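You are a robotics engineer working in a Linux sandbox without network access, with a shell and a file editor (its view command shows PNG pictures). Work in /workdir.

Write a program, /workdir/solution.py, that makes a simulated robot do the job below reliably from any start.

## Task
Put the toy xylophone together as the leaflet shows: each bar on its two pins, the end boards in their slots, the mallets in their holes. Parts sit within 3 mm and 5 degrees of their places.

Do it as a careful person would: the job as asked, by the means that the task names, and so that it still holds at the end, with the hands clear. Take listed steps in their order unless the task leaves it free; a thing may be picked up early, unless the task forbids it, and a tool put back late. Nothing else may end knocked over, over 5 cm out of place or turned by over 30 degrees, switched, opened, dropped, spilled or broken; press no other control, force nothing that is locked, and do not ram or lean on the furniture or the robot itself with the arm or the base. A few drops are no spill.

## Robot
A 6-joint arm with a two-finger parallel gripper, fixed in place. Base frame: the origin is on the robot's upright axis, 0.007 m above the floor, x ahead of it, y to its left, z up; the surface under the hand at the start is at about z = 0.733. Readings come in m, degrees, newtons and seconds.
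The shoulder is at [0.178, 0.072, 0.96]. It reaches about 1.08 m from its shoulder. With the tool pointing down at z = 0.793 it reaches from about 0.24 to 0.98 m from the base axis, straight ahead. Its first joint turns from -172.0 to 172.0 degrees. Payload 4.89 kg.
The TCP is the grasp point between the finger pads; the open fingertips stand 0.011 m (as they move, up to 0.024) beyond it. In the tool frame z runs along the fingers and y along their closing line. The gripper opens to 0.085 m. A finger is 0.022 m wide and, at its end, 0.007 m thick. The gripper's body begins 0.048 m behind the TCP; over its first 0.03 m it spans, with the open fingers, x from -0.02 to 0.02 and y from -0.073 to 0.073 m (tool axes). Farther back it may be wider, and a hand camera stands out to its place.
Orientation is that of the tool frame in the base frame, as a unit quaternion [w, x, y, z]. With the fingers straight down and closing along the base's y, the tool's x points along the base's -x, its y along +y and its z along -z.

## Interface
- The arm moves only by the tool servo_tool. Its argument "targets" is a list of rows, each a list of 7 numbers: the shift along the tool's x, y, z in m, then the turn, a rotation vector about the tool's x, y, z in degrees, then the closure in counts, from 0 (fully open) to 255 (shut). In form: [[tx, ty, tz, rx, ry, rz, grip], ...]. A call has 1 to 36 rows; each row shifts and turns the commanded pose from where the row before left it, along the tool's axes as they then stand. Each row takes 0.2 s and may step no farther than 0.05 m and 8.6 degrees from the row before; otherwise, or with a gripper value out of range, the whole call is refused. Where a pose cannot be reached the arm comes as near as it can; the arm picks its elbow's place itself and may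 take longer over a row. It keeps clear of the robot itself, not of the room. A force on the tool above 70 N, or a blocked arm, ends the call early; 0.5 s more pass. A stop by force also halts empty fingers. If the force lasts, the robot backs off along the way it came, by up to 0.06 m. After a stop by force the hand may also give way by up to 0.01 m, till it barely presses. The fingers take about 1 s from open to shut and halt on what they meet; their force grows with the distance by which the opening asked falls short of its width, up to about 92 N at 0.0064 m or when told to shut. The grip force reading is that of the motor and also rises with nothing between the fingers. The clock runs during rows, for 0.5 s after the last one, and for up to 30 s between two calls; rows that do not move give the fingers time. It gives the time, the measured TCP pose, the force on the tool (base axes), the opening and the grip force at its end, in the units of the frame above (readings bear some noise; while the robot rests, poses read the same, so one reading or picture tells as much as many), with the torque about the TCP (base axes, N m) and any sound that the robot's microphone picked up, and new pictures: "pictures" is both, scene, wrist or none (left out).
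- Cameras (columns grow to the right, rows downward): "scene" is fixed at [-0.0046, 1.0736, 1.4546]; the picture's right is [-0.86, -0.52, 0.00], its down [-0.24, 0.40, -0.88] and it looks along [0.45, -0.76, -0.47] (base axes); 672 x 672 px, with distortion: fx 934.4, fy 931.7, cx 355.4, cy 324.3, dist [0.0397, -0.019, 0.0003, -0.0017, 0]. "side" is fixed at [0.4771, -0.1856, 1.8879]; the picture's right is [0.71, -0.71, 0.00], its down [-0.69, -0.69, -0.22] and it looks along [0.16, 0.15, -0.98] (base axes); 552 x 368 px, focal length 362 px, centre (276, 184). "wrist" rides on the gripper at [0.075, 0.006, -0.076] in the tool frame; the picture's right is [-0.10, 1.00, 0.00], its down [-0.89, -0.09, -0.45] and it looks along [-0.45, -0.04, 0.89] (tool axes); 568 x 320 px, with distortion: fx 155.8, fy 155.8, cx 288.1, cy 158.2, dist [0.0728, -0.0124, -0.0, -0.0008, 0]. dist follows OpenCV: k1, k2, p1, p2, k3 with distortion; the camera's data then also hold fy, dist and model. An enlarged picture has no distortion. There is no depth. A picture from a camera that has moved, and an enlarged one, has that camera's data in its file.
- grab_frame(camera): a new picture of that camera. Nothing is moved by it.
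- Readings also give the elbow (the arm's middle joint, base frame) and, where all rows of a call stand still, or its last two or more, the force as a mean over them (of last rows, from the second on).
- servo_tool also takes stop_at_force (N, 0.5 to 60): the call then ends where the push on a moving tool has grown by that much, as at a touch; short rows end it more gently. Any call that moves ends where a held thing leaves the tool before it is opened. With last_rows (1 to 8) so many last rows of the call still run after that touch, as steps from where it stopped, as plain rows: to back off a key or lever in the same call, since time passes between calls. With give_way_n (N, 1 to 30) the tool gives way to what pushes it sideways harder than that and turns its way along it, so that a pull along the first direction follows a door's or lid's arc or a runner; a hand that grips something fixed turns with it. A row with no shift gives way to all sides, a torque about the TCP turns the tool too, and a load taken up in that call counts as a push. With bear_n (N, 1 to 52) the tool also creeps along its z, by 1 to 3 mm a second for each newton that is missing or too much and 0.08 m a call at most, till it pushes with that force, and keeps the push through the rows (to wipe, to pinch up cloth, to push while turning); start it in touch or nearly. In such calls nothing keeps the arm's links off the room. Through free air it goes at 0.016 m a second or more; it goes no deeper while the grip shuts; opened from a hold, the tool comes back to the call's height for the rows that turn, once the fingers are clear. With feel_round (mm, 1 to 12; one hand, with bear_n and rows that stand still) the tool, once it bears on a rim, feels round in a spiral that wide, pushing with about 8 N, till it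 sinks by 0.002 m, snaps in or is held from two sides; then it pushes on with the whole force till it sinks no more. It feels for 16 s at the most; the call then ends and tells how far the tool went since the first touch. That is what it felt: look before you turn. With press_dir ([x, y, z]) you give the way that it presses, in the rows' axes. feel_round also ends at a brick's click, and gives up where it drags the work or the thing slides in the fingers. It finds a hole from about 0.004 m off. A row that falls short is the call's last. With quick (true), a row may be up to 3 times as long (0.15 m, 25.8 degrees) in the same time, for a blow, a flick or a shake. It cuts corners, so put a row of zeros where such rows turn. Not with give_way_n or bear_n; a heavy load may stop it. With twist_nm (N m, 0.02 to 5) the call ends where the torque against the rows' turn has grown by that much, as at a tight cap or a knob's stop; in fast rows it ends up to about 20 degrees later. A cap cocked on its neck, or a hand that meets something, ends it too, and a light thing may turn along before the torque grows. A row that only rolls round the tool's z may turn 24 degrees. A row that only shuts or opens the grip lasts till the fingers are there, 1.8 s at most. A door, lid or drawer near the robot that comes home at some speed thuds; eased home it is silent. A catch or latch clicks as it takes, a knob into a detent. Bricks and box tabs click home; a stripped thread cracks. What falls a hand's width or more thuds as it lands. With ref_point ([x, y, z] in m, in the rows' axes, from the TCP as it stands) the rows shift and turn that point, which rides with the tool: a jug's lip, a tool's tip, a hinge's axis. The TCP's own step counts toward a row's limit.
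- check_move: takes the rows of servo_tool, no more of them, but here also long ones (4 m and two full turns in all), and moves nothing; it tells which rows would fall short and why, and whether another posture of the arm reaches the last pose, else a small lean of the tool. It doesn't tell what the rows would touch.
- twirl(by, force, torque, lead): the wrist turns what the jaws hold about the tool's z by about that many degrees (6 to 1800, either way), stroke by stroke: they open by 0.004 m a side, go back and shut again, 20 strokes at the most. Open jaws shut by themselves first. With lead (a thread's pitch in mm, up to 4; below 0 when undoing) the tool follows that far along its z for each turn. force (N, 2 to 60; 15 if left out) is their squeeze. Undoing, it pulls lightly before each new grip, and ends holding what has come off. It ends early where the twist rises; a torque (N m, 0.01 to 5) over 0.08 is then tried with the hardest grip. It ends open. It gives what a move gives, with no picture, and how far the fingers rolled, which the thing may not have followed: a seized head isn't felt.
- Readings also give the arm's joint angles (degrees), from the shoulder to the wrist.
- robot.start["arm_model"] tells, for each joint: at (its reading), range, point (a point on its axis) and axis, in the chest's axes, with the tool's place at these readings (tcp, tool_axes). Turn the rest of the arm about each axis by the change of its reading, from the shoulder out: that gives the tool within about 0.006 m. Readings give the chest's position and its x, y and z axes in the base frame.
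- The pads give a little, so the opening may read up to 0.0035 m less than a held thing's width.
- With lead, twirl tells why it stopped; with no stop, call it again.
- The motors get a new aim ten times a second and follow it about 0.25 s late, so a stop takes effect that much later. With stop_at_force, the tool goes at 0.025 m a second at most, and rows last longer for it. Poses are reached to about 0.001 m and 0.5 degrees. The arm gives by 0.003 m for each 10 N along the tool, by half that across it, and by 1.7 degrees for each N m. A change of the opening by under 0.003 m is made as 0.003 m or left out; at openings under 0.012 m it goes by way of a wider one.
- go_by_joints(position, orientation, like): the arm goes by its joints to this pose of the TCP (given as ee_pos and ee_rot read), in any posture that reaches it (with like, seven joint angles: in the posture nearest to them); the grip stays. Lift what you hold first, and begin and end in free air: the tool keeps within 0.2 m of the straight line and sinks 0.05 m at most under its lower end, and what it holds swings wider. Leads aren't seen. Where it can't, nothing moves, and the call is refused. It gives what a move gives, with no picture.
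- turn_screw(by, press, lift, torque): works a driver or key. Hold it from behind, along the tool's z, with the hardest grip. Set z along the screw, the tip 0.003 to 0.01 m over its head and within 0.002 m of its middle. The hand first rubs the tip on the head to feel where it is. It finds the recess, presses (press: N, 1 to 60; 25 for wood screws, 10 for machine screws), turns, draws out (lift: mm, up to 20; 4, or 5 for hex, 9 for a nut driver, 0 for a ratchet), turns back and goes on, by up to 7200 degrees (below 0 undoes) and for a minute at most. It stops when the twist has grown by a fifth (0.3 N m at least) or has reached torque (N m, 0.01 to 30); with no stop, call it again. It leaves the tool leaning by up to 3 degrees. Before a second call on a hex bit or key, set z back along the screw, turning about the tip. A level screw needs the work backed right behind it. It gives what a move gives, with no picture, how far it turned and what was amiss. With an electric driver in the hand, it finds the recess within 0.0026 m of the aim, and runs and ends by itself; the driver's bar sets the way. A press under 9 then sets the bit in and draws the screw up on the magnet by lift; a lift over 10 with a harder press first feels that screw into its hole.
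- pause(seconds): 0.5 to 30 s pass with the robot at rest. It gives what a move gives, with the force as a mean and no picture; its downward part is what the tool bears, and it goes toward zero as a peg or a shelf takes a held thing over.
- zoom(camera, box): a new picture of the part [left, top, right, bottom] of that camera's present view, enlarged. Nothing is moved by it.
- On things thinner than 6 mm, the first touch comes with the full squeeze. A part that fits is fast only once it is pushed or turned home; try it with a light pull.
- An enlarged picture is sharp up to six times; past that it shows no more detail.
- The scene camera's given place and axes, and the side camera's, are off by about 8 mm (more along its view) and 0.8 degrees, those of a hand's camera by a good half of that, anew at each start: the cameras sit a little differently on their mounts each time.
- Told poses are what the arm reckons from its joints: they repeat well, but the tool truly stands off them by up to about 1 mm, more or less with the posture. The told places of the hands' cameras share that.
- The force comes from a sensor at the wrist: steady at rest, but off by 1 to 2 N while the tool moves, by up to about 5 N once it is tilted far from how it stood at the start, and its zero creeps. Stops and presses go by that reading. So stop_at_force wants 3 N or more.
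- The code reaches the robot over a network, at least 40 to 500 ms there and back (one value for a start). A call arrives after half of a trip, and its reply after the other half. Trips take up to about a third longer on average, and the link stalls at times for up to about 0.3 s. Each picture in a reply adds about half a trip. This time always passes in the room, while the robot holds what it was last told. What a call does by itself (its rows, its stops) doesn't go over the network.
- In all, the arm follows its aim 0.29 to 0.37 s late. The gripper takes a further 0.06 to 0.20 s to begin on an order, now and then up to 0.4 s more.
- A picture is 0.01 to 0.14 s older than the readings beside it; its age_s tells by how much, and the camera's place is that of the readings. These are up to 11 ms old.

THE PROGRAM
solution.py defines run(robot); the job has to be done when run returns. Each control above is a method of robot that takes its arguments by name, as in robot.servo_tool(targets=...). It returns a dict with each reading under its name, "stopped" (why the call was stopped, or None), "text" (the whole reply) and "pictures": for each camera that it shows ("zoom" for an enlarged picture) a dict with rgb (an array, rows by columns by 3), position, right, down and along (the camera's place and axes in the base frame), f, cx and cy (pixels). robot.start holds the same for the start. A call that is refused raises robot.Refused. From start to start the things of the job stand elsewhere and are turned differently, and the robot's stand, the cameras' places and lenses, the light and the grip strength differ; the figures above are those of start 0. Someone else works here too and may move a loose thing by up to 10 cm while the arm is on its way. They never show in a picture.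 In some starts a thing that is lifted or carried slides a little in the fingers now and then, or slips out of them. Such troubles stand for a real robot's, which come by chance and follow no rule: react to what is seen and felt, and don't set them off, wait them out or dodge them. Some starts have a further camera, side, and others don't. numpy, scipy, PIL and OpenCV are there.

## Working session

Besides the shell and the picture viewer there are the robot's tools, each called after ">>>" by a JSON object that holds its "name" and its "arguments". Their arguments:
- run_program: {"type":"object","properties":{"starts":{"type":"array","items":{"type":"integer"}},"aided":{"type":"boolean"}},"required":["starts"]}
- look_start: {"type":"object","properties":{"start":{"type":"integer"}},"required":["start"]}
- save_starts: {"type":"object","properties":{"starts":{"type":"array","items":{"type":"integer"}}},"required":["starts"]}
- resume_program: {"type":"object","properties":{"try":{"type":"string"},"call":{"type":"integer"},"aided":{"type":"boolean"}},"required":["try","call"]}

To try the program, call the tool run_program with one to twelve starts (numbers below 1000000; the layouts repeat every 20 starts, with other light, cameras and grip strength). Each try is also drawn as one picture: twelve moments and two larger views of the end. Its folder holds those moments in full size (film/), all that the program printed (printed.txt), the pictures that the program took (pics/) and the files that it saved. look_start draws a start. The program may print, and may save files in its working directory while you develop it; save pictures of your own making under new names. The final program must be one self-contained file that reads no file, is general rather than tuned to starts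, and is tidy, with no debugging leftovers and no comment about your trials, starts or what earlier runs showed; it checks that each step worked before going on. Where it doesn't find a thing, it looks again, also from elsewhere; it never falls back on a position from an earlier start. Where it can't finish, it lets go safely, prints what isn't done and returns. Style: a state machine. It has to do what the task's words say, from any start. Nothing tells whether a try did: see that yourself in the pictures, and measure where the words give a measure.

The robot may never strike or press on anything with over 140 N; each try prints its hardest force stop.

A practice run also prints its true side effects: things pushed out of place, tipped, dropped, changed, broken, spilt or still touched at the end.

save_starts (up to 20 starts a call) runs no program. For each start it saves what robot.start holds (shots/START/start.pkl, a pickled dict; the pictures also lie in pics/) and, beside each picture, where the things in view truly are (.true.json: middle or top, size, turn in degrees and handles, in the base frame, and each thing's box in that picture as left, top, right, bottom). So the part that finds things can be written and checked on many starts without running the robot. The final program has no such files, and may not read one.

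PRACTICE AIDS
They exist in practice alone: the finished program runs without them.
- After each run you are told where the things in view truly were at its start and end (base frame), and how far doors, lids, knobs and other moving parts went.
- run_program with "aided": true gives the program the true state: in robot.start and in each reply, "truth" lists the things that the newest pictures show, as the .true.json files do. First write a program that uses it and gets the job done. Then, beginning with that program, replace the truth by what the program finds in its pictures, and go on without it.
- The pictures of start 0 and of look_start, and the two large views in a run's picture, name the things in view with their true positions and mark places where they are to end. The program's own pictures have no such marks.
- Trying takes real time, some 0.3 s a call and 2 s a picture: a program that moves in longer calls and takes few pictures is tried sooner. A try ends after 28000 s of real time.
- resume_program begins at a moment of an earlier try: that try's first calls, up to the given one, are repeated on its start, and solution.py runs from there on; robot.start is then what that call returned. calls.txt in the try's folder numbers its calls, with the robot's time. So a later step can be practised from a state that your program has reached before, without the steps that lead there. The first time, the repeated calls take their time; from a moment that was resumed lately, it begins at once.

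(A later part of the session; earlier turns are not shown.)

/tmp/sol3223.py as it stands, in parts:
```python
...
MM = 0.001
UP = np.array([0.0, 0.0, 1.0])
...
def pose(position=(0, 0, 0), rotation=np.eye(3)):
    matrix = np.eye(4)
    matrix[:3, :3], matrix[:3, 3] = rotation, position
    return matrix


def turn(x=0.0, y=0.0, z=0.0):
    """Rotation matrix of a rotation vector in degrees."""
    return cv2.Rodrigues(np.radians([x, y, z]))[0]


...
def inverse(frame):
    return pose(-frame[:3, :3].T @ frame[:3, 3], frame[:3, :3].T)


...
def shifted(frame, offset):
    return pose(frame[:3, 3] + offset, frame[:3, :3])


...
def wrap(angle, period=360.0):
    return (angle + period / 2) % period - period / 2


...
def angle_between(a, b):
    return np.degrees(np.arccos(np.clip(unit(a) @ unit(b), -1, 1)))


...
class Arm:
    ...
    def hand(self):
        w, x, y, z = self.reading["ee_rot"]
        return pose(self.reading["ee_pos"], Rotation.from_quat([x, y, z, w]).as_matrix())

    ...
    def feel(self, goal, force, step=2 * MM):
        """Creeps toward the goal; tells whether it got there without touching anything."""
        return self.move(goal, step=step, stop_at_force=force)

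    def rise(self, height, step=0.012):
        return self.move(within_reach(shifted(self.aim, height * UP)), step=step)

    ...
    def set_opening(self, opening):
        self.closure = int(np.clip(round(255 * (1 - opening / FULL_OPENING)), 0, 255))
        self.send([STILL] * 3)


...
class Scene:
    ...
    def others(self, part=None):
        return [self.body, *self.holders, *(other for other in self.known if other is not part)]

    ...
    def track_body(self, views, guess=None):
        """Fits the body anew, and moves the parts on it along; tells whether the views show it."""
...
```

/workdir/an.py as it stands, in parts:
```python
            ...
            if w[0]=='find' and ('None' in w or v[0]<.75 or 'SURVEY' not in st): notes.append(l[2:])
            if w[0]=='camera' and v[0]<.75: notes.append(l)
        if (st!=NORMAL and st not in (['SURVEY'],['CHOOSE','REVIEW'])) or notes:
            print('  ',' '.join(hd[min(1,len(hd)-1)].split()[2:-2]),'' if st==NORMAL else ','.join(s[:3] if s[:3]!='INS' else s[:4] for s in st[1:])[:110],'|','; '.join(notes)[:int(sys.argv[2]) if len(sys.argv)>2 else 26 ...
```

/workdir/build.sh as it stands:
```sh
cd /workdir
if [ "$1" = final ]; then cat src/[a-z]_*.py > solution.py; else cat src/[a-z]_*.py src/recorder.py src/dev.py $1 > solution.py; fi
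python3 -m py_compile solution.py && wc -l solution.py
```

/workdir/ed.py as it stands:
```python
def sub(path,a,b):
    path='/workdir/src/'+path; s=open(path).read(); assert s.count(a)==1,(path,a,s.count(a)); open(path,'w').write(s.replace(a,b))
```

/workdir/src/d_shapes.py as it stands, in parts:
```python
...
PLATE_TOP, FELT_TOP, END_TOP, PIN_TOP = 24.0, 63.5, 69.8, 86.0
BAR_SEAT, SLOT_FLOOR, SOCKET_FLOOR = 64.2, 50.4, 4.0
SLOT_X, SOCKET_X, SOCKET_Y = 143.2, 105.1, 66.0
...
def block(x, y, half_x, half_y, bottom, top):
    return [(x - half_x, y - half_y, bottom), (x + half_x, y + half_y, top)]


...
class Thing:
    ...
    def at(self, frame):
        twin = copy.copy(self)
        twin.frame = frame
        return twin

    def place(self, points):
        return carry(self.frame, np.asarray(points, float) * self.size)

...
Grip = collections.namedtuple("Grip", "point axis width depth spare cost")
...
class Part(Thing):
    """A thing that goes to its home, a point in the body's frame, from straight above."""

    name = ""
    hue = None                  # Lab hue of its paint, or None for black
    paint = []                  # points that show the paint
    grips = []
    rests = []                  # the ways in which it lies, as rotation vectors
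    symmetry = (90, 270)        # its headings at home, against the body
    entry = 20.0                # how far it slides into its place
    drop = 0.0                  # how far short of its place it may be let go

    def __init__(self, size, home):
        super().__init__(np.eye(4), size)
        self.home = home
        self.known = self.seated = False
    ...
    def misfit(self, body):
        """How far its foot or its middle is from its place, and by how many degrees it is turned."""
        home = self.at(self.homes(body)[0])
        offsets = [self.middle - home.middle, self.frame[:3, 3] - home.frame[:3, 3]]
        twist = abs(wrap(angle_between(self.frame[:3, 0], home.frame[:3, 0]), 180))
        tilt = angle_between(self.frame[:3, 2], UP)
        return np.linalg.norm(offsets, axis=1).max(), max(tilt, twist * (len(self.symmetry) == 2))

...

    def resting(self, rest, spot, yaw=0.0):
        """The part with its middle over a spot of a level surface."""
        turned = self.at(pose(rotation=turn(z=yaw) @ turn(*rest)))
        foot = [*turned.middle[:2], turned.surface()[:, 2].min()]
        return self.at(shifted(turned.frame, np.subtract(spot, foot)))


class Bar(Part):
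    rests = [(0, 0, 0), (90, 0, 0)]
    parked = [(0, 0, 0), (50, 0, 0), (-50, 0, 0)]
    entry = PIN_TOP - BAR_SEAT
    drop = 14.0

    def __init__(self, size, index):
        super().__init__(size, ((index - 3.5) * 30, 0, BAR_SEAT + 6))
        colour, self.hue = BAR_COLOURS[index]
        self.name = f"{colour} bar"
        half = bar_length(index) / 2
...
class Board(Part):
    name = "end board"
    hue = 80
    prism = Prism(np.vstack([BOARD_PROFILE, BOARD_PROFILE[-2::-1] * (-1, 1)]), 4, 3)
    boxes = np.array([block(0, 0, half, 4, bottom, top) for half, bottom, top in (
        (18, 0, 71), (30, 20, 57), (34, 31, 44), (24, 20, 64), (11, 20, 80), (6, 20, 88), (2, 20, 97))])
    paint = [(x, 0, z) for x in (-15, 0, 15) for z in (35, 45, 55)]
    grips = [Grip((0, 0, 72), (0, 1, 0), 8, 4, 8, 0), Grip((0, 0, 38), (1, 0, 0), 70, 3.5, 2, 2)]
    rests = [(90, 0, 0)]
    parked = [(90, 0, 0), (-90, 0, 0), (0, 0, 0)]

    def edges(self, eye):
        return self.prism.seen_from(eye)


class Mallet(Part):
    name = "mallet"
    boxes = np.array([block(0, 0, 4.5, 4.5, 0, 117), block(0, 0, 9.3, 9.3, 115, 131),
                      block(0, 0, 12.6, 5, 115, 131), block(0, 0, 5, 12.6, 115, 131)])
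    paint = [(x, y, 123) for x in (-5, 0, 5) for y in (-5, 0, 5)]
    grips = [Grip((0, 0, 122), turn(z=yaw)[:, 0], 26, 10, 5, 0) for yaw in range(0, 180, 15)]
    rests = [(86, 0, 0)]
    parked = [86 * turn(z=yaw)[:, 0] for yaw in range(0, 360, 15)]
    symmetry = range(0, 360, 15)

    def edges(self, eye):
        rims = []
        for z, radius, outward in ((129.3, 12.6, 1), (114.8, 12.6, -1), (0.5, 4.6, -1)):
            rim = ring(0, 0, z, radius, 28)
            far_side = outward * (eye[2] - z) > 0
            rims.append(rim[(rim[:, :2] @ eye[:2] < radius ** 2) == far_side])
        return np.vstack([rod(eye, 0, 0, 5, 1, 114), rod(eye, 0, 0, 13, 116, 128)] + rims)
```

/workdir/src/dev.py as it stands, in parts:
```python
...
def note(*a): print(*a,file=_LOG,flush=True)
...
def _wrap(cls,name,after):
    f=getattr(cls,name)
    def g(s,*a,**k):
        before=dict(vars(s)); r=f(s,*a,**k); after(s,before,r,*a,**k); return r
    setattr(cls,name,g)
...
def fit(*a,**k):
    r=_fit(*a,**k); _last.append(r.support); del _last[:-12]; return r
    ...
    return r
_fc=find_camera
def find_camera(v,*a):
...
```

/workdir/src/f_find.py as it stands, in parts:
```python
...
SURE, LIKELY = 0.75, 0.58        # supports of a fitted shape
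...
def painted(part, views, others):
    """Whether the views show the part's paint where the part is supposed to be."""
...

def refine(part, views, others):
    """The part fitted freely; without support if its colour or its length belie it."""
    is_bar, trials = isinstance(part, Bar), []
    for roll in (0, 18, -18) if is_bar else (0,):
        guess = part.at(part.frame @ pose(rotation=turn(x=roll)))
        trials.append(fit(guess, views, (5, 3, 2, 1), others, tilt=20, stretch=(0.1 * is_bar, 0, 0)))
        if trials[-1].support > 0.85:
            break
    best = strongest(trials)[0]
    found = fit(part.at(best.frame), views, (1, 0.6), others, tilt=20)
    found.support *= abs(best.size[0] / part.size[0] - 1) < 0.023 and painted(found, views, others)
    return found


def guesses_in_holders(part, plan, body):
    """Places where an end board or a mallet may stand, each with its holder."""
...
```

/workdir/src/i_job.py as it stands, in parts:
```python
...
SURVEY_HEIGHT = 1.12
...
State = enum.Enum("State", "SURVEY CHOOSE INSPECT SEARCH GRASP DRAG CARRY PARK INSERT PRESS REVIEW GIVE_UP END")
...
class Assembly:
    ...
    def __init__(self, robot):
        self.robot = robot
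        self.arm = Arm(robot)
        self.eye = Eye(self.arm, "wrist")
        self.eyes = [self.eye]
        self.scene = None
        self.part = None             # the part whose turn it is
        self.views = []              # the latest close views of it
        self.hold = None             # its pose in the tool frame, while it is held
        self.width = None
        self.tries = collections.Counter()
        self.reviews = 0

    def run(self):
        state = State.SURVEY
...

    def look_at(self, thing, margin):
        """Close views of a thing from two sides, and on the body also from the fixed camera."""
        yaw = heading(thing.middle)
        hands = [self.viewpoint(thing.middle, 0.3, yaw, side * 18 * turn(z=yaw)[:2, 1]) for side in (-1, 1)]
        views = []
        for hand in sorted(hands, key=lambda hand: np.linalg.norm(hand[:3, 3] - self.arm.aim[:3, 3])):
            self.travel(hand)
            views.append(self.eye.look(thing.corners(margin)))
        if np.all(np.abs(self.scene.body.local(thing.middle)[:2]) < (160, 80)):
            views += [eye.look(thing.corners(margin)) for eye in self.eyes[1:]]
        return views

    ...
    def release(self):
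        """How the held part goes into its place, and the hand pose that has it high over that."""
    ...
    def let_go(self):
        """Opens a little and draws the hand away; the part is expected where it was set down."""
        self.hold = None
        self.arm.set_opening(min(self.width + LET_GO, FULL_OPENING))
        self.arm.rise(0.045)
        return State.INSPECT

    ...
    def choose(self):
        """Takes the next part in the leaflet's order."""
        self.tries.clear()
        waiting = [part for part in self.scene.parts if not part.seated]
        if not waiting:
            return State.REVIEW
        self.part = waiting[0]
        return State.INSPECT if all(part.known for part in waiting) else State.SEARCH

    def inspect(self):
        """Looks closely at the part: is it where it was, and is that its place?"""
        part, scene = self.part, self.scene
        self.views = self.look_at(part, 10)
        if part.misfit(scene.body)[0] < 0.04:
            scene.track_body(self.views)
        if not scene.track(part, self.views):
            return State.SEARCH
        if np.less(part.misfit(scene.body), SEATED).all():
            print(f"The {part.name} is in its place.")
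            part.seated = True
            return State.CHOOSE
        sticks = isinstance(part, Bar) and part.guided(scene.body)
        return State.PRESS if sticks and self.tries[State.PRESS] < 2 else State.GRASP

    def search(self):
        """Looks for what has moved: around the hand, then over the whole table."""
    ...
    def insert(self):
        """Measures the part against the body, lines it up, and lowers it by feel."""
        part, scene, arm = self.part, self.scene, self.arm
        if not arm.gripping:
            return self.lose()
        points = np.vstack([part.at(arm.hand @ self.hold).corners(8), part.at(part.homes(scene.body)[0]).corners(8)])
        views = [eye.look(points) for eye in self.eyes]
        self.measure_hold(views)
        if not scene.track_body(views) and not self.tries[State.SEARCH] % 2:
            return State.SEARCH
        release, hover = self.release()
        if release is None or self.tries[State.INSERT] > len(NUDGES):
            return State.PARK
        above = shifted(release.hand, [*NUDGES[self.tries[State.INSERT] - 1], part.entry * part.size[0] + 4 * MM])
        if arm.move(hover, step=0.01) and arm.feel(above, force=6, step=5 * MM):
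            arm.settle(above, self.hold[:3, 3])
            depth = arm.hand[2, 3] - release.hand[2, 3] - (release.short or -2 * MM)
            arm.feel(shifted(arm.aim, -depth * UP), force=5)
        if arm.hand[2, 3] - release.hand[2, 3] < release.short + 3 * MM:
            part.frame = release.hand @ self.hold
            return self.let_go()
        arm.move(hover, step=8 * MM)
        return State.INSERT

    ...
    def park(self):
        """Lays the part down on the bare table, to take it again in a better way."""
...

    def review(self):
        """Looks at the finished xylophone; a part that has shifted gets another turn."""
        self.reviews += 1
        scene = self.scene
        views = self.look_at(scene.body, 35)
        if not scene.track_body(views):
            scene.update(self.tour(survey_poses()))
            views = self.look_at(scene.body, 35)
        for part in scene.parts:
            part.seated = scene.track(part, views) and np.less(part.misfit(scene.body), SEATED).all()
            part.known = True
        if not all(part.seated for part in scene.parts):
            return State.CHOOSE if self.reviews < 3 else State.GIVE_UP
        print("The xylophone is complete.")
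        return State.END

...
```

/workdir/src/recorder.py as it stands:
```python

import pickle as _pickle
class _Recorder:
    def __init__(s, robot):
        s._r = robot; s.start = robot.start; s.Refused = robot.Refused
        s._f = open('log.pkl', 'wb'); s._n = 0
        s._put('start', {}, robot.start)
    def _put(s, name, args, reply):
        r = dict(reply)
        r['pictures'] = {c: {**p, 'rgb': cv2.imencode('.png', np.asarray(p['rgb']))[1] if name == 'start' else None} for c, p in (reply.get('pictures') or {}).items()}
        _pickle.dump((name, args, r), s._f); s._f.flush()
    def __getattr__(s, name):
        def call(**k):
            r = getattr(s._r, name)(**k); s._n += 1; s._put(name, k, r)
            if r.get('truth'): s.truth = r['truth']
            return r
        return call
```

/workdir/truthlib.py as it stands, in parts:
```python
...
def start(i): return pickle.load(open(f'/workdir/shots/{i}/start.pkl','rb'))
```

View /workdir/v/a.png

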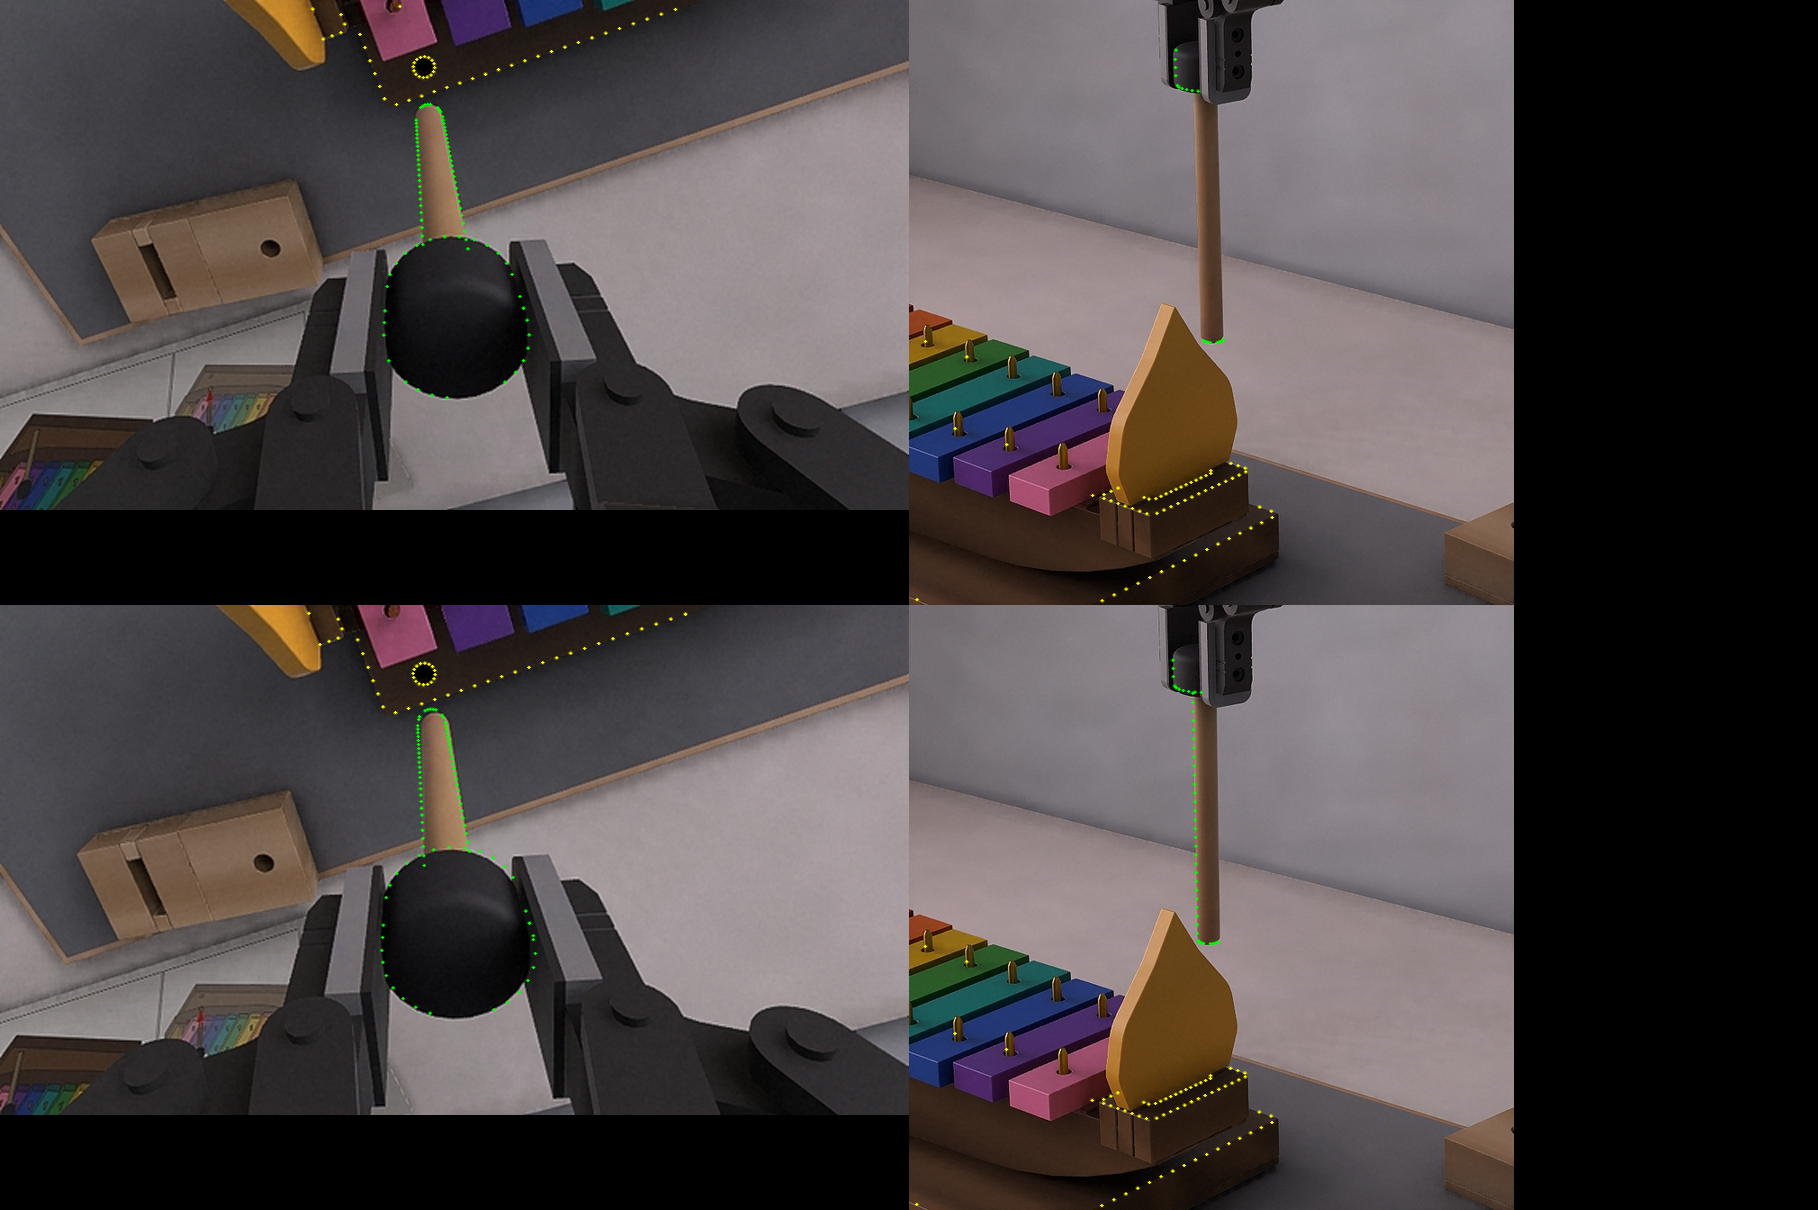

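```bash
cd /workdir && cat >> ed.py <<'E'
def method(path,name,new,indent='    '):
    path='/workdir/src/'+path; s=open(path).read(); key='\n%sdef %s('%(indent,name); assert s.count(key)==1,(name,s.count(key))
    import re
    i=s.index(key)+1; m=re.compile(r'\n\n(?!%s    )'%indent).search(s,i); j=m.start() if m else len(s.rstrip('\n'))
    open(path,'w').write(s[:i]+new.strip('\n')+s[j:])
E
python3 - <<'E'
from ed import *
sub('d_shapes.py','64.2, 50.4, 4.0','64.2, 50.4, 6.1')
sub('d_shapes.py','''[block(0, 0, 4.5, 4.5, 0, 117), block(0, 0, 9.3, 9.3, 115, 131),
                      block(0, 0, 12.6, 5, 115, 131), block(0, 0, 5, 12.6, 115, 131)])''','''[block(0, 0, 4, 4, 0, 117), block(0, 0, 9.3, 9.3, 115, 129.8),
                      block(0, 0, 12.6, 5, 115, 129.8), block(0, 0, 5, 12.6, 115, 129.8)])''')
sub('d_shapes.py','''        twist = abs(wrap(angle_between(self.frame[:3, 0], home.frame[:3, 0]), 180))
        tilt = angle_between(self.frame[:3, 2], UP)
        return np.linalg.norm(offsets, axis=1).max(), max(tilt, twist * (len(self.symmetry) == 2))''','''        angles = [wrap(angle_between(self.frame[:3, i], home.frame[:3, i]), 180) for i in self.long_axes]
        return np.linalg.norm(offsets, axis=1).max(), np.abs(angles).max()''')
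sub('d_shapes.py','''    grips = []
''','''    long_axes = ()
    sways = [(0, 0, 0)]         # turns about its paint, from which a fit may start
    grips = []
''')
sub('d_shapes.py','''    rests = [(0, 0, 0), (90, 0, 0)]
''','''    long_axes = (0,)
    sways = [(0, 0, 0), (18, 0, 0), (-18, 0, 0)]
    rests = [(0, 0, 0), (90, 0, 0)]
''')
sub('d_shapes.py','''    grips = [Grip((0, 0, 72)''','''    long_axes = (0, 2)
    grips = [Grip((0, 0, 72)''')
sub('d_shapes.py','''    grips = [Grip((0, 0, 122)''','''    long_axes = (2,)
    sways = [(0, 0, 0), (6, 0, 0), (-6, 0, 0), (0, 6, 0), (0, -6, 0)]
    grips = [Grip((0, 0, 122)''')
sub('d_shapes.py','''    def resting(self''','''    def swayed(self, sway):
        pivot = pose(np.mean(self.paint, 0) * self.size)
        return self.at(self.frame @ pivot @ pose(rotation=turn(*sway)) @ inverse(pivot))

    def resting(self''')
method('f_find.py','refine','''
def refine(part, views, others):
    """The part fitted freely; without support if its colour or its length belie it."""
    stretch = (0.1 * isinstance(part, Bar), 0, 0)
    best = fit(part, views, (1.5, 1), others, tilt=20, stretch=stretch)
    for sway in part.sways:
        trial = fit(part.swayed(sway), views, (5, 3, 2, 1), others, tilt=20, stretch=stretch)
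        if trial.support > best.support + 0.02:
            best = trial
        if best.support > 0.85:
            break
    found = fit(part.at(best.frame), views, (1, 0.6), others, tilt=20)
    found.support *= abs(best.size[0] / part.size[0] - 1) < 0.023 and painted(found, views, others)
    return found
''','')
sub('i_job.py','''            depth = arm.hand[2, 3] - release.hand[2, 3] - (release.short or -2 * MM)
            arm.feel(shifted(arm.aim, -depth * UP), force=5)
        if arm.hand[2, 3] - release.hand[2, 3] < release.short + 3 * MM:
            part.frame = release.hand @ self.hold
            return self.let_go()
''','''            depth = arm.hand[2, 3] - release.hand[2, 3] - (release.short if part.drop else -3 * MM)
            touched = not arm.feel(shifted(arm.aim, -depth * UP), force=5)
            if (touched or part.drop) and arm.hand[2, 3] - release.hand[2, 3] < release.short + 3 * MM:
                part.frame = release.hand @ self.hold
                return self.let_go()
''')
sub('i_job.py','''            print(f"The {part.name} is in its place.")
''','')
sub('i_job.py','def look_at(self, thing, margin):','def look_at(self, thing, span, margin):')
sub('i_job.py','thing.middle, 0.3, yaw','thing.middle, span, yaw')
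sub('i_job.py','self.look_at(part, 10)','self.look_at(part, 0.3, 10)')
sub('i_job.py','''        self.reviews = 0
''','''        self.reviews = 0
        self.reviewed = False        # whether nothing has been handled since the last review
''')
sub('i_job.py','''        if not waiting:
            return State.REVIEW
''','''        if not waiting:
            return State.FINISH if self.reviewed or self.reviews >= 3 else State.REVIEW
''')
sub('i_job.py','''        self.hold = None
        self.arm.set_opening(min''','''        self.hold, self.reviewed = None, False
        self.arm.set_opening(min''')
method('i_job.py','review','''
    def review(self):
        """Looks at the finished xylophone; a part that is not as it was left gets another turn."""
        scene = self.scene
        self.reviews, self.reviewed = self.reviews + 1, True
        views = self.look_at(scene.body, 0.38, 45)
        scene.track_body(views)
        for part in scene.parts:
            part.seated = fit(part, views, [0.6], scene.others(part), shift=1, yaw=0).support > LIKELY
        return State.CHOOSE
''')
method('i_job.py','give_up','''
    def finish(self):
        """Says what is left to do, sets down what is still held and clears the hand."""
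        left = [part.name for part in self.scene.parts if not part.seated] if self.scene else ["all parts"]
        print("Not in place: " + ", ".join(left) if left else "The xylophone is complete.")
        if self.hold is not None:
            self.park()
        self.arm.rise(SURVEY_HEIGHT - self.arm.aim[2, 3], step=0.035)
        return State.END
''')
s=open('src/i_job.py').read().replace('GIVE_UP','FINISH'); open('src/i_job.py','w').write(s)
sub('dev.py','_fc=find_camera',"_wrap(Assembly,'review',lambda s,b,r: note('  review',['%.2f'%x for x in _last]))\n_fc=find_camera")
E
sed -i "s/\['CHOOSE','REVIEW'\]))/['CHOOSE','REVIEW'],['CHOOSE','FINISH']))/; s/v\[3\]>4/v[3]>5/; s/^            if w\[0\]=='camera'/            if w[0]=='review' and min(v)<.7: notes.append(l)\n&/" an.py
bash build.sh; cat t12.py; time bash par.sh t12.py | cut -c1-200
```

```text
1519 solution.py
from data import *
S=module(); MM=1e-3
for i in range(int(sys.argv[1]),20,2):
    eye,V,T=case(S,i); t0=time.time(); V=V[:16]
    f,sz,eye.correction=pickle.load(open(f'cal/cal{i}.pkl','rb')); b=S.Body(f,sz)
    mat=S.find_mat(V,b); plan=S.Plan(V,*S.AREA)
    parts=[S.Bar(sz,k) for k in range(8)]+[S.Board(sz,(x,0,S.END_TOP-20)) for x in (-S.SLOT_X,S.SLOT_X)]+[S.Mallet(sz,(S.SOCKET_X,y,4)) for y in (66,-66)]
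    H=[]; o=[]
    for p in parts[::-1]:
        q,h=S.find_part(p,plan,b,[b]+H+[x for x in parts if x.known])
        if q is None: o.append('MISS '+p.name); continue
        p.frame=q.frame; p.known=True
        if h: H=[x for x in H if S.distance(x,h)>.13]+[h]
        d=min(np.linalg.norm(p.middle-t['centre']) for t in T if p.name.split()[0]+' ' in t['name']+' ' and 'shirt' not in t['name'])
        if q.support<.8 or d>.0025: o.append('%s %.2f %.1f'%(p.name,q.support,d*1e3))
    print(i,o,'t %.1f'%(time.time()-t0))
    pickle.dump((b.frame,sz,mat.frame,mat.size,[h.frame for h in H],[p.frame for p in parts]),open(f'cal/scene{i}.pkl','wb'))
0 [] t 20.2
1 ['pink bar 0.79 0.9'] t 20.4
2 ['red bar 0.76 2.1'] t 20.7
3 [] t 21.2
4 [] t 19.5
5 [] t 20.7
6 ['mallet 0.80 0.9'] t 20.9
7 ['mallet 0.79 1.7', 'mallet 0.78 2.0'] t 19.8
8 [] t 21.7
9 [] t 19.7
10 ['red bar 0.62 0.6'] t 37.8
11 ['mallet 0.79 1.7', 'mallet 0.76 0.6'] t 22.2
12 ['pink bar 0.79 1.0'] t 19.7
13 [] t 21.1
14 [] t 20.0
15 [] t 20.0
16 [] t 21.2
17 ['teal bar 0.80 0.5'] t 20.3
18 [] t 20.0
19 [] t 21.3
real	3m44.600s
user	7m4.706s
sys	0m6.825s
```

```bash
cd /workdir && bash build.sh && ls runs | tail -3
```

```text
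1519 solution.py
009_start1
009_start2
009_start3
```

>>> {"name": "run_program", "arguments": {"starts": [4,5,6,7,8,9,10,11], "aided": true}}

```text
start 4: the program ran to its end; ended at 1110 s after 504 calls; force stops 0; side effects: none; picture: runs/010_start4/film.png
truly, at the start (base frame, m): xylophone body middle [0.745, 0.053, 0.799], turned -89.0 degrees; red xylophone bar middle [0.9, -0.025, 0.76], turned 6.0 degrees; orange xylophone bar middle [0.657, 0.285, 0.76], turned 73.0 degrees; yellow xylophone bar middle [0.825, -0.288, 0.76], turned -103.0 degrees; green xylophone bar middle [0.73, 0.398, 0.76], turned 9.0 degrees; teal xylophone bar middle [0.964, 0.185, 0.75], turned -166.0 degrees; blue xylophone bar middle [0.71, -0.16, 0.76], turned -125.0 degrees; purple xylophone bar middle [0.832, 0.451, 0.76], turned -99.0 degrees; pink xylophone bar middle [0.831, -0.351, 0.757], turned -65.0 degrees; gold end board middle [0.829, 0.318, 0.811], turned -90.0 degrees; toy mallet middle [0.829, 0.393, 0.829], turned 61.0 degrees; gold end board middle [0.878, -0.159, 0.811], turned 85.0 degrees; toy mallet middle [0.871, -0.234, 0.829], turned -13.0 degrees; holding block middle [0.875, -0.191, 0.767], turned -95.0 degrees
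truly, at the end (base frame, m): xylophone body middle [0.745, 0.053, 0.799], turned -89.0 degrees; red xylophone bar middle [0.743, 0.165, 0.828], turned 91.0 degrees; orange xylophone bar middle [0.744, 0.134, 0.828], turned 91.0 degrees; yellow xylophone bar middle [0.744, 0.101, 0.828], turned -89.0 degrees; green xylophone bar middle [0.745, 0.069, 0.828], turned -90.0 degrees; teal xylophone bar middle [0.746, 0.037, 0.828], turned -90.0 degrees; blue xylophone bar middle [0.747, 0.005, 0.828], turned -89.0 degrees; purple xylophone bar middle [0.746, -0.028, 0.828], turned -90.0 degrees; pink xylophone bar middle [0.748, -0.06, 0.828], turned -88.0 degrees; gold end board middle [0.742, 0.206, 0.859], turned -89.0 degrees; toy mallet middle [0.677, -0.061, 0.83], turned 28.0 degrees; gold end board middle [0.748, -0.1, 0.859], turned 91.0 degrees; toy mallet middle [0.818, -0.057, 0.83], turned -16.0 degrees; grey felt board middle [0.773, 0.073, 0.748], turned -88.0 degrees; holding block middle [0.829, 0.35, 0.767], turned 90.0 degrees
The teal bar is not in the fingers.
The xylophone is complete.

start 5: the program ran to its end; ended at 948 s after 466 calls; force stops 0; side effects: none; picture: runs/010_start5/film.png
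truly, at the start (base frame, m): xylophone body middle [0.695, 0.014, 0.799], turned -99.0 degrees; red xylophone bar middle [0.704, 0.214, 0.764], turned 94.0 degrees; orange xylophone bar middle [0.63, 0.394, 0.764], turned 44.0 degrees; yellow xylophone bar middle [0.616, -0.346, 0.764], turned -19.0 degrees; green xylophone bar middle [0.673, -0.226, 0.764], turned -108.0 degrees; teal xylophone bar middle [0.815, 0.484, 0.754], turned 101.0 degrees; blue xylophone bar middle [0.71, 0.266, 0.764], turned 83.0 degrees; purple xylophone bar middle [0.705, -0.159, 0.764], turned 88.0 degrees; pink xylophone bar middle [0.965, -0.028, 0.754], turned 169.0 degrees; gold end board middle [0.831, 0.236, 0.809], turned -65.0 degrees; toy mallet middle [0.803, 0.295, 0.825], turned 25.0 degrees; gold end board middle [0.808, -0.238, 0.809], turned -90.0 degrees; toy mallet middle [0.808, -0.173, 0.825], turned 58.0 degrees
truly, at the end (base frame, m): xylophone body middle [0.695, 0.014, 0.799], turned -99.0 degrees; red xylophone bar middle [0.711, 0.11, 0.824], turned 80.0 degrees; orange xylophone bar middle [0.706, 0.084, 0.824], turned 81.0 degrees; yellow xylophone bar middle [0.701, 0.056, 0.824], turned 81.0 degrees; green xylophone bar middle [0.698, 0.027, 0.824], turned -99.0 degrees; teal xylophone bar middle [0.693, 0.0, 0.824], turned 81.0 degrees; blue xylophone bar middle [0.689, -0.027, 0.824], turned 80.0 degrees; purple xylophone bar middle [0.685, -0.054, 0.824], turned 81.0 degrees; pink xylophone bar middle [0.679, -0.082, 0.824], turned 80.0 degrees; gold end board middle [0.717, 0.145, 0.851], turned -99.0 degrees; toy mallet middle [0.619, -0.072, 0.825], turned -16.0 degrees; gold end board middle [0.674, -0.117, 0.851], turned -99.0 degrees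; toy mallet middle [0.74, -0.092, 0.825], turned 27.0 degrees; grey felt board middle [0.742, 0.032, 0.754], turned -92.0 degrees; holding block middle [0.819, 0.261, 0.77], turned 115.0 degrees
The xylophone is complete.

start 6: the program ran to its end; ended at 961 s after 473 calls; force stops 0; side effects: none; picture: runs/010_start6/film.png
truly, at the start (base frame, m): xylophone body middle [0.629, -0.104, 0.804], turned -86.0 degrees; red xylophone bar middle [0.6, -0.516, 0.765], turned 164.0 degrees; orange xylophone bar middle [0.567, 0.101, 0.765], turned -66.0 degrees; yellow xylophone bar middle [0.568, 0.184, 0.765], turned -54.0 degrees; green xylophone bar middle [0.62, -0.313, 0.765], turned -79.0 degrees; teal xylophone bar middle [0.934, 0.077, 0.755], turned 141.0 degrees; blue xylophone bar middle [0.743, -0.481, 0.765], turned -90.0 degrees; purple xylophone bar middle [0.692, 0.266, 0.765], turned -111.0 degrees; pink xylophone bar middle [0.549, -0.438, 0.764], turned -96.0 degrees; gold end board middle [0.713, 0.113, 0.816], turned -76.0 degrees; toy mallet middle [0.696, 0.186, 0.834], turned 175.0 degrees; gold end board middle [0.763, -0.397, 0.816], turned -72.0 degrees; toy mallet middle [0.74, -0.326, 0.834], turned 70.0 degrees; holding block middle [0.706, 0.145, 0.772], turned 104.0 degrees; grey felt board middle [0.655, -0.115, 0.754], turned -84.0 degrees
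truly, at the end (base frame, m): xylophone body middle [0.629, -0.104, 0.804], turned -86.0 degrees; red xylophone bar middle [0.622, 0.008, 0.833], turned -86.0 degrees; orange xylophone bar middle [0.623, -0.025, 0.833], turned -87.0 degrees; yellow xylophone bar middle [0.626, -0.056, 0.833], turned -85.0 degrees; green xylophone bar middle [0.627, -0.088, 0.833], turned -86.0 degrees; teal xylophone bar middle [0.63, -0.12, 0.833], turned 95.0 degrees; blue xylophone bar middle [0.633, -0.151, 0.833], turned -86.0 degrees; purple xylophone bar middle [0.635, -0.183, 0.833], turned -85.0 degrees; pink xylophone bar middle [0.637, -0.215, 0.833], turned -85.0 degrees; gold end board middle [0.618, 0.048, 0.864], turned -86.0 degrees; toy mallet middle [0.567, -0.222, 0.835], turned 131.0 degrees; gold end board middle [0.64, -0.256, 0.864], turned -86.0 degrees; toy mallet middle [0.707, -0.21, 0.835], turned 69.0 degrees; grey felt board middle [0.655, -0.115, 0.754], turned -84.0 degrees; holding block middle [0.706, 0.145, 0.772], turned 104.0 degrees
The xylophone is complete.

start 7: the program ran to its end; ended at 943 s after 426 calls; force stops 0; side effects: none; picture: runs/010_start7/film.png
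truly, at the start (base frame, m): xylophone body middle [0.765, -0.021, 0.802], turned -87.0 degrees; red xylophone bar middle [0.971, -0.151, 0.762], turned -59.0 degrees; orange xylophone bar middle [0.989, 0.075, 0.756], turned -175.0 degrees; yellow xylophone bar middle [0.633, 0.141, 0.765], turned -87.0 degrees; green xylophone bar middle [0.837, -0.424, 0.766], turned 111.0 degrees; teal xylophone bar middle [0.696, 0.354, 0.766], turned -29.0 degrees; blue xylophone bar middle [0.688, -0.264, 0.766], turned 115.0 degrees; purple xylophone bar middle [0.658, 0.235, 0.766], turned 175.0 degrees; pink xylophone bar middle [0.726, -0.399, 0.766], turned 126.0 degrees; gold end board middle [0.844, 0.246, 0.812], turned -90.0 degrees; toy mallet middle [0.844, 0.313, 0.828], turned -26.0 degrees; gold end board middle [0.877, -0.33, 0.812], turned -90.0 degrees; toy mallet middle [0.877, -0.263, 0.828], turned -55.0 degrees; grey felt board middle [0.786, -0.028, 0.755], turned -86.0 degrees; holding block middle [0.844, 0.275, 0.773], turned 90.0 degrees
truly, at the end (base frame, m): xylophone body middle [0.765, -0.021, 0.802], turned -87.0 degrees; red xylophone bar middle [0.759, 0.079, 0.827], turned -87.0 degrees; orange xylophone bar middle [0.761, 0.051, 0.827], turned -88.0 degrees; yellow xylophone bar middle [0.762, 0.022, 0.827], turned -88.0 degrees; green xylophone bar middle [0.763, -0.007, 0.827], turned 94.0 degrees; teal xylophone bar middle [0.765, -0.035, 0.827], turned -86.0 degrees; blue xylophone bar middle [0.767, -0.064, 0.827], turned 93.0 degrees; purple xylophone bar middle [0.769, -0.093, 0.827], turned 93.0 degrees; pink xylophone bar middle [0.77, -0.12, 0.827], turned 93.0 degrees; gold end board middle [0.756, 0.115, 0.855], turned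 -87.0 degrees; toy mallet middle [0.834, -0.118, 0.829], turned -69.0 degrees; gold end board middle [0.773, -0.157, 0.855], turned -87.0 degrees; toy mallet middle [0.713, -0.129, 0.829], turned -71.0 degrees; holding block middle [0.877, -0.301, 0.773], turned 90.0 degrees; xylophone leaflet middle [1.088, -0.454, 0.882], turned -89.0 degrees; tea towel middle [0.796, -0.609, 0.77], its own corners [[0.824, -0.524, 0.76], [0.908, -0.646, 0.757], [0.776, -0.638, 0.798], [0.727, -0.509, 0.751]], 27% lying open
Trouble: there is no room for the fingers at the mallet.
Not in place: mallet

start 8: the program ran to its end; ended at 890 s after 438 calls; force stops 0; side effects: none; picture: runs/010_start8/film.png
truly, at the start (base frame, m): xylophone body middle [0.72, 0.015, 0.795], turned -82.0 degrees; red xylophone bar middle [0.931, -0.104, 0.754], turned -37.0 degrees; orange xylophone bar middle [0.692, 0.326, 0.759], turned -44.0 degrees; yellow xylophone bar middle [0.758, 0.22, 0.759], turned 34.0 degrees; green xylophone bar middle [0.679, -0.473, 0.749], turned -82.0 degrees; teal xylophone bar middle [0.814, 0.38, 0.759], turned 15.0 degrees; blue xylophone bar middle [0.682, -0.196, 0.759], turned 89.0 degrees; purple xylophone bar middle [0.665, -0.299, 0.759], turned -13.0 degrees; pink xylophone bar middle [0.863, 0.061, 0.759], turned -144.0 degrees; gold end board middle [0.835, 0.277, 0.805], turned 96.0 degrees; toy mallet middle [0.842, 0.21, 0.822], turned -143.0 degrees; gold end board middle [0.859, -0.25, 0.805], turned -75.0 degrees; toy mallet middle [0.842, -0.185, 0.822], turned 159.0 degrees
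truly, at the end (base frame, m): xylophone body middle [0.72, 0.015, 0.795], turned -82.0 degrees; red xylophone bar middle [0.706, 0.115, 0.821], turned 99.0 degrees; orange xylophone bar middle [0.71, 0.086, 0.821], turned -82.0 degrees; yellow xylophone bar middle [0.714, 0.059, 0.821], turned 98.0 degrees; green xylophone bar middle [0.718, 0.03, 0.821], turned -81.0 degrees; teal xylophone bar middle [0.722, 0.001, 0.821], turned 99.0 degrees; blue xylophone bar middle [0.727, -0.028, 0.821], turned 98.0 degrees; purple xylophone bar middle [0.73, -0.056, 0.821], turned 99.0 degrees; pink xylophone bar middle [0.734, -0.085, 0.821], turned -82.0 degrees; gold end board middle [0.7, 0.152, 0.849], turned 98.0 degrees; toy mallet middle [0.797, -0.075, 0.823], turned -177.0 degrees; gold end board middle [0.739, -0.121, 0.849], turned -82.0 degrees; toy mallet middle [0.67, -0.093, 0.823], turned 136.0 degrees; grey felt board middle [0.757, 0.01, 0.748], turned -89.0 degrees; holding block middle [0.838, 0.248, 0.765], turned -84.0 degrees
The xylophone is complete.

start 9: the program ran to its end; ended at 1407 s after 674 calls; force stops 0; side effects: none; picture: runs/010_start9/film.png
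truly, at the start (base frame, m): xylophone body middle [0.759, 0.005, 0.8], turned -72.0 degrees; red xylophone bar middle [1.03, 0.005, 0.749], turned -177.0 degrees; orange xylophone bar middle [1.016, 0.227, 0.749], turned 179.0 degrees; yellow xylophone bar middle [0.736, 0.209, 0.76], turned -86.0 degrees; green xylophone bar middle [0.873, -0.411, 0.759], turned 10.0 degrees; teal xylophone bar middle [0.638, 0.336, 0.76], turned -158.0 degrees; blue xylophone bar middle [0.733, -0.225, 0.76], turned 128.0 degrees; purple xylophone bar middle [0.725, -0.327, 0.76], turned -19.0 degrees; pink xylophone bar middle [0.905, 0.111, 0.76], turned 16.0 degrees; gold end board middle [0.855, 0.294, 0.812], turned 102.0 degrees; toy mallet middle [0.87, 0.22, 0.83], turned -151.0 degrees; gold end board middle [0.91, -0.303, 0.812], turned -79.0 degrees; toy mallet middle [0.896, -0.229, 0.83], turned -180.0 degrees
truly, at the end (base frame, m): xylophone body middle [0.76, 0.005, 0.8], turned -72.0 degrees; red xylophone bar middle [0.725, 0.114, 0.829], turned -72.0 degrees; orange xylophone bar middle [0.736, 0.083, 0.829], turned 108.0 degrees; yellow xylophone bar middle [0.745, 0.052, 0.829], turned -73.0 degrees; green xylophone bar middle [0.754, 0.021, 0.829], turned 108.0 degrees; teal xylophone bar middle [0.764, -0.011, 0.829], turned 106.0 degrees; blue xylophone bar middle [0.774, -0.04, 0.829], turned 108.0 degrees; purple xylophone bar middle [0.784, -0.072, 0.829], turned 107.0 degrees; pink xylophone bar middle [0.793, -0.104, 0.829], turned -72.0 degrees; gold end board middle [0.713, 0.152, 0.86], turned 108.0 degrees; toy mallet middle [0.861, -0.082, 0.831], turned 175.0 degrees; gold end board middle [0.806, -0.143, 0.86], turned -73.0 degrees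; toy mallet middle [0.725, -0.125, 0.831], turned 162.0 degrees; grey felt board middle [0.787, -0.006, 0.748], turned -85.0 degrees; holding block middle [0.861, 0.262, 0.767], turned -78.0 degrees
The green bar is not in the fingers.
The xylophone is complete.

start 10: the program ran to its end; ended at 923 s after 442 calls; force stops 0; side effects: none; picture: runs/010_start10/film.png
truly, at the start (base frame, m): xylophone body middle [0.749, -0.012, 0.805], turned -100.0 degrees; red xylophone bar middle [0.924, -0.099, 0.763], turned 3.0 degrees; orange xylophone bar middle [0.689, 0.325, 0.767], turned 15.0 degrees; yellow xylophone bar middle [0.735, 0.214, 0.767], turned 100.0 degrees; green xylophone bar middle [0.702, -0.398, 0.767], turned 97.0 degrees; teal xylophone bar middle [0.904, 0.393, 0.767], turned 30.0 degrees; blue xylophone bar middle [0.609, -0.226, 0.765], turned 115.0 degrees; purple xylophone bar middle [0.948, 0.079, 0.763], turned -23.0 degrees; pink xylophone bar middle [0.707, -0.323, 0.767], turned 134.0 degrees; gold end board middle [0.912, 0.285, 0.816], turned 65.0 degrees; toy mallet middle [0.883, 0.22, 0.834], turned -93.0 degrees; gold end board middle [0.836, -0.332, 0.816], turned -89.0 degrees; toy mallet middle [0.835, -0.26, 0.834], turned -165.0 degrees; grey felt board middle [0.784, -0.006, 0.755], turned -97.0 degrees
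truly, at the end (base frame, m): xylophone body middle [0.749, -0.012, 0.805], turned -100.0 degrees; red xylophone bar middle [0.769, 0.094, 0.833], turned 79.0 degrees; orange xylophone bar middle [0.761, 0.064, 0.833], turned -99.0 degrees; yellow xylophone bar middle [0.758, 0.033, 0.833], turned 80.0 degrees; green xylophone bar middle [0.751, 0.003, 0.833], turned 79.0 degrees; teal xylophone bar middle [0.746, -0.028, 0.833], turned 79.0 degrees; blue xylophone bar middle [0.741, -0.058, 0.833], turned 81.0 degrees; purple xylophone bar middle [0.735, -0.088, 0.833], turned -99.0 degrees; pink xylophone bar middle [0.73, -0.119, 0.833], turned 80.0 degrees; gold end board middle [0.774, 0.131, 0.862], turned 80.0 degrees; toy mallet middle [0.663, -0.105, 0.835], turned -140.0 degrees; gold end board middle [0.723, -0.157, 0.862], turned -101.0 degrees; toy mallet middle [0.797, -0.13, 0.835], turned -174.0 degrees; grey felt board middle [0.784, -0.006, 0.755], turned -97.0 degrees; holding block middle [0.9, 0.257, 0.774], turned -115.0 degrees
The xylophone is complete.

start 11: the program ran to its end; ended at 858 s after 404 calls; force stops 0; side effects: none; picture: runs/010_start11/film.png
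truly, at the start (base frame, m): xylophone body middle [0.662, 0.026, 0.802], turned -94.0 degrees; red xylophone bar middle [0.723, -0.423, 0.755], turned 92.0 degrees; orange xylophone bar middle [0.549, 0.41, 0.766], turned -77.0 degrees; yellow xylophone bar middle [0.713, 0.416, 0.766], turned -41.0 degrees; green xylophone bar middle [0.591, -0.372, 0.763], turned 176.0 degrees; teal xylophone bar middle [0.638, 0.247, 0.766], turned 113.0 degrees; blue xylophone bar middle [0.672, -0.161, 0.766], turned -94.0 degrees; purple xylophone bar middle [0.581, 0.318, 0.766], turned -174.0 degrees; pink xylophone bar middle [0.559, -0.269, 0.766], turned -108.0 degrees; gold end board middle [0.763, 0.264, 0.812], turned -91.0 degrees; toy mallet middle [0.764, 0.332, 0.829], turned -172.0 degrees; gold end board middle [0.793, -0.231, 0.812], turned -97.0 degrees; toy mallet middle [0.801, -0.163, 0.829], turned -132.0 degrees; grey felt board middle [0.685, 0.039, 0.754], turned -88.0 degrees; holding block middle [0.796, -0.202, 0.772], turned 83.0 degrees
truly, at the end (base frame, m): xylophone body middle [0.662, 0.026, 0.802], turned -94.0 degrees; red xylophone bar middle [0.67, 0.128, 0.828], turned 86.0 degrees; orange xylophone bar middle [0.667, 0.098, 0.828], turned -94.0 degrees; yellow xylophone bar middle [0.665, 0.07, 0.828], turned -95.0 degrees; green xylophone bar middle [0.663, 0.04, 0.828], turned -94.0 degrees; teal xylophone bar middle [0.662, 0.011, 0.828], turned 86.0 degrees; blue xylophone bar middle [0.66, -0.019, 0.828], turned -93.0 degrees; purple xylophone bar middle [0.657, -0.047, 0.828], turned 86.0 degrees; pink xylophone bar middle [0.655, -0.077, 0.828], turned -94.0 degrees; gold end board middle [0.672, 0.164, 0.856], turned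 -94.0 degrees; toy mallet middle [0.591, -0.073, 0.83], turned 140.0 degrees; gold end board middle [0.653, -0.113, 0.856], turned -94.0 degrees; toy mallet middle [0.718, -0.082, 0.83], turned -141.0 degrees; holding block middle [0.796, -0.202, 0.772], turned 83.0 degrees; grey felt board middle [0.685, 0.039, 0.754], turned -88.0 degrees; xylophone leaflet middle [0.967, -0.398, 0.881], turned -92.0 degrees
The xylophone is complete.
```

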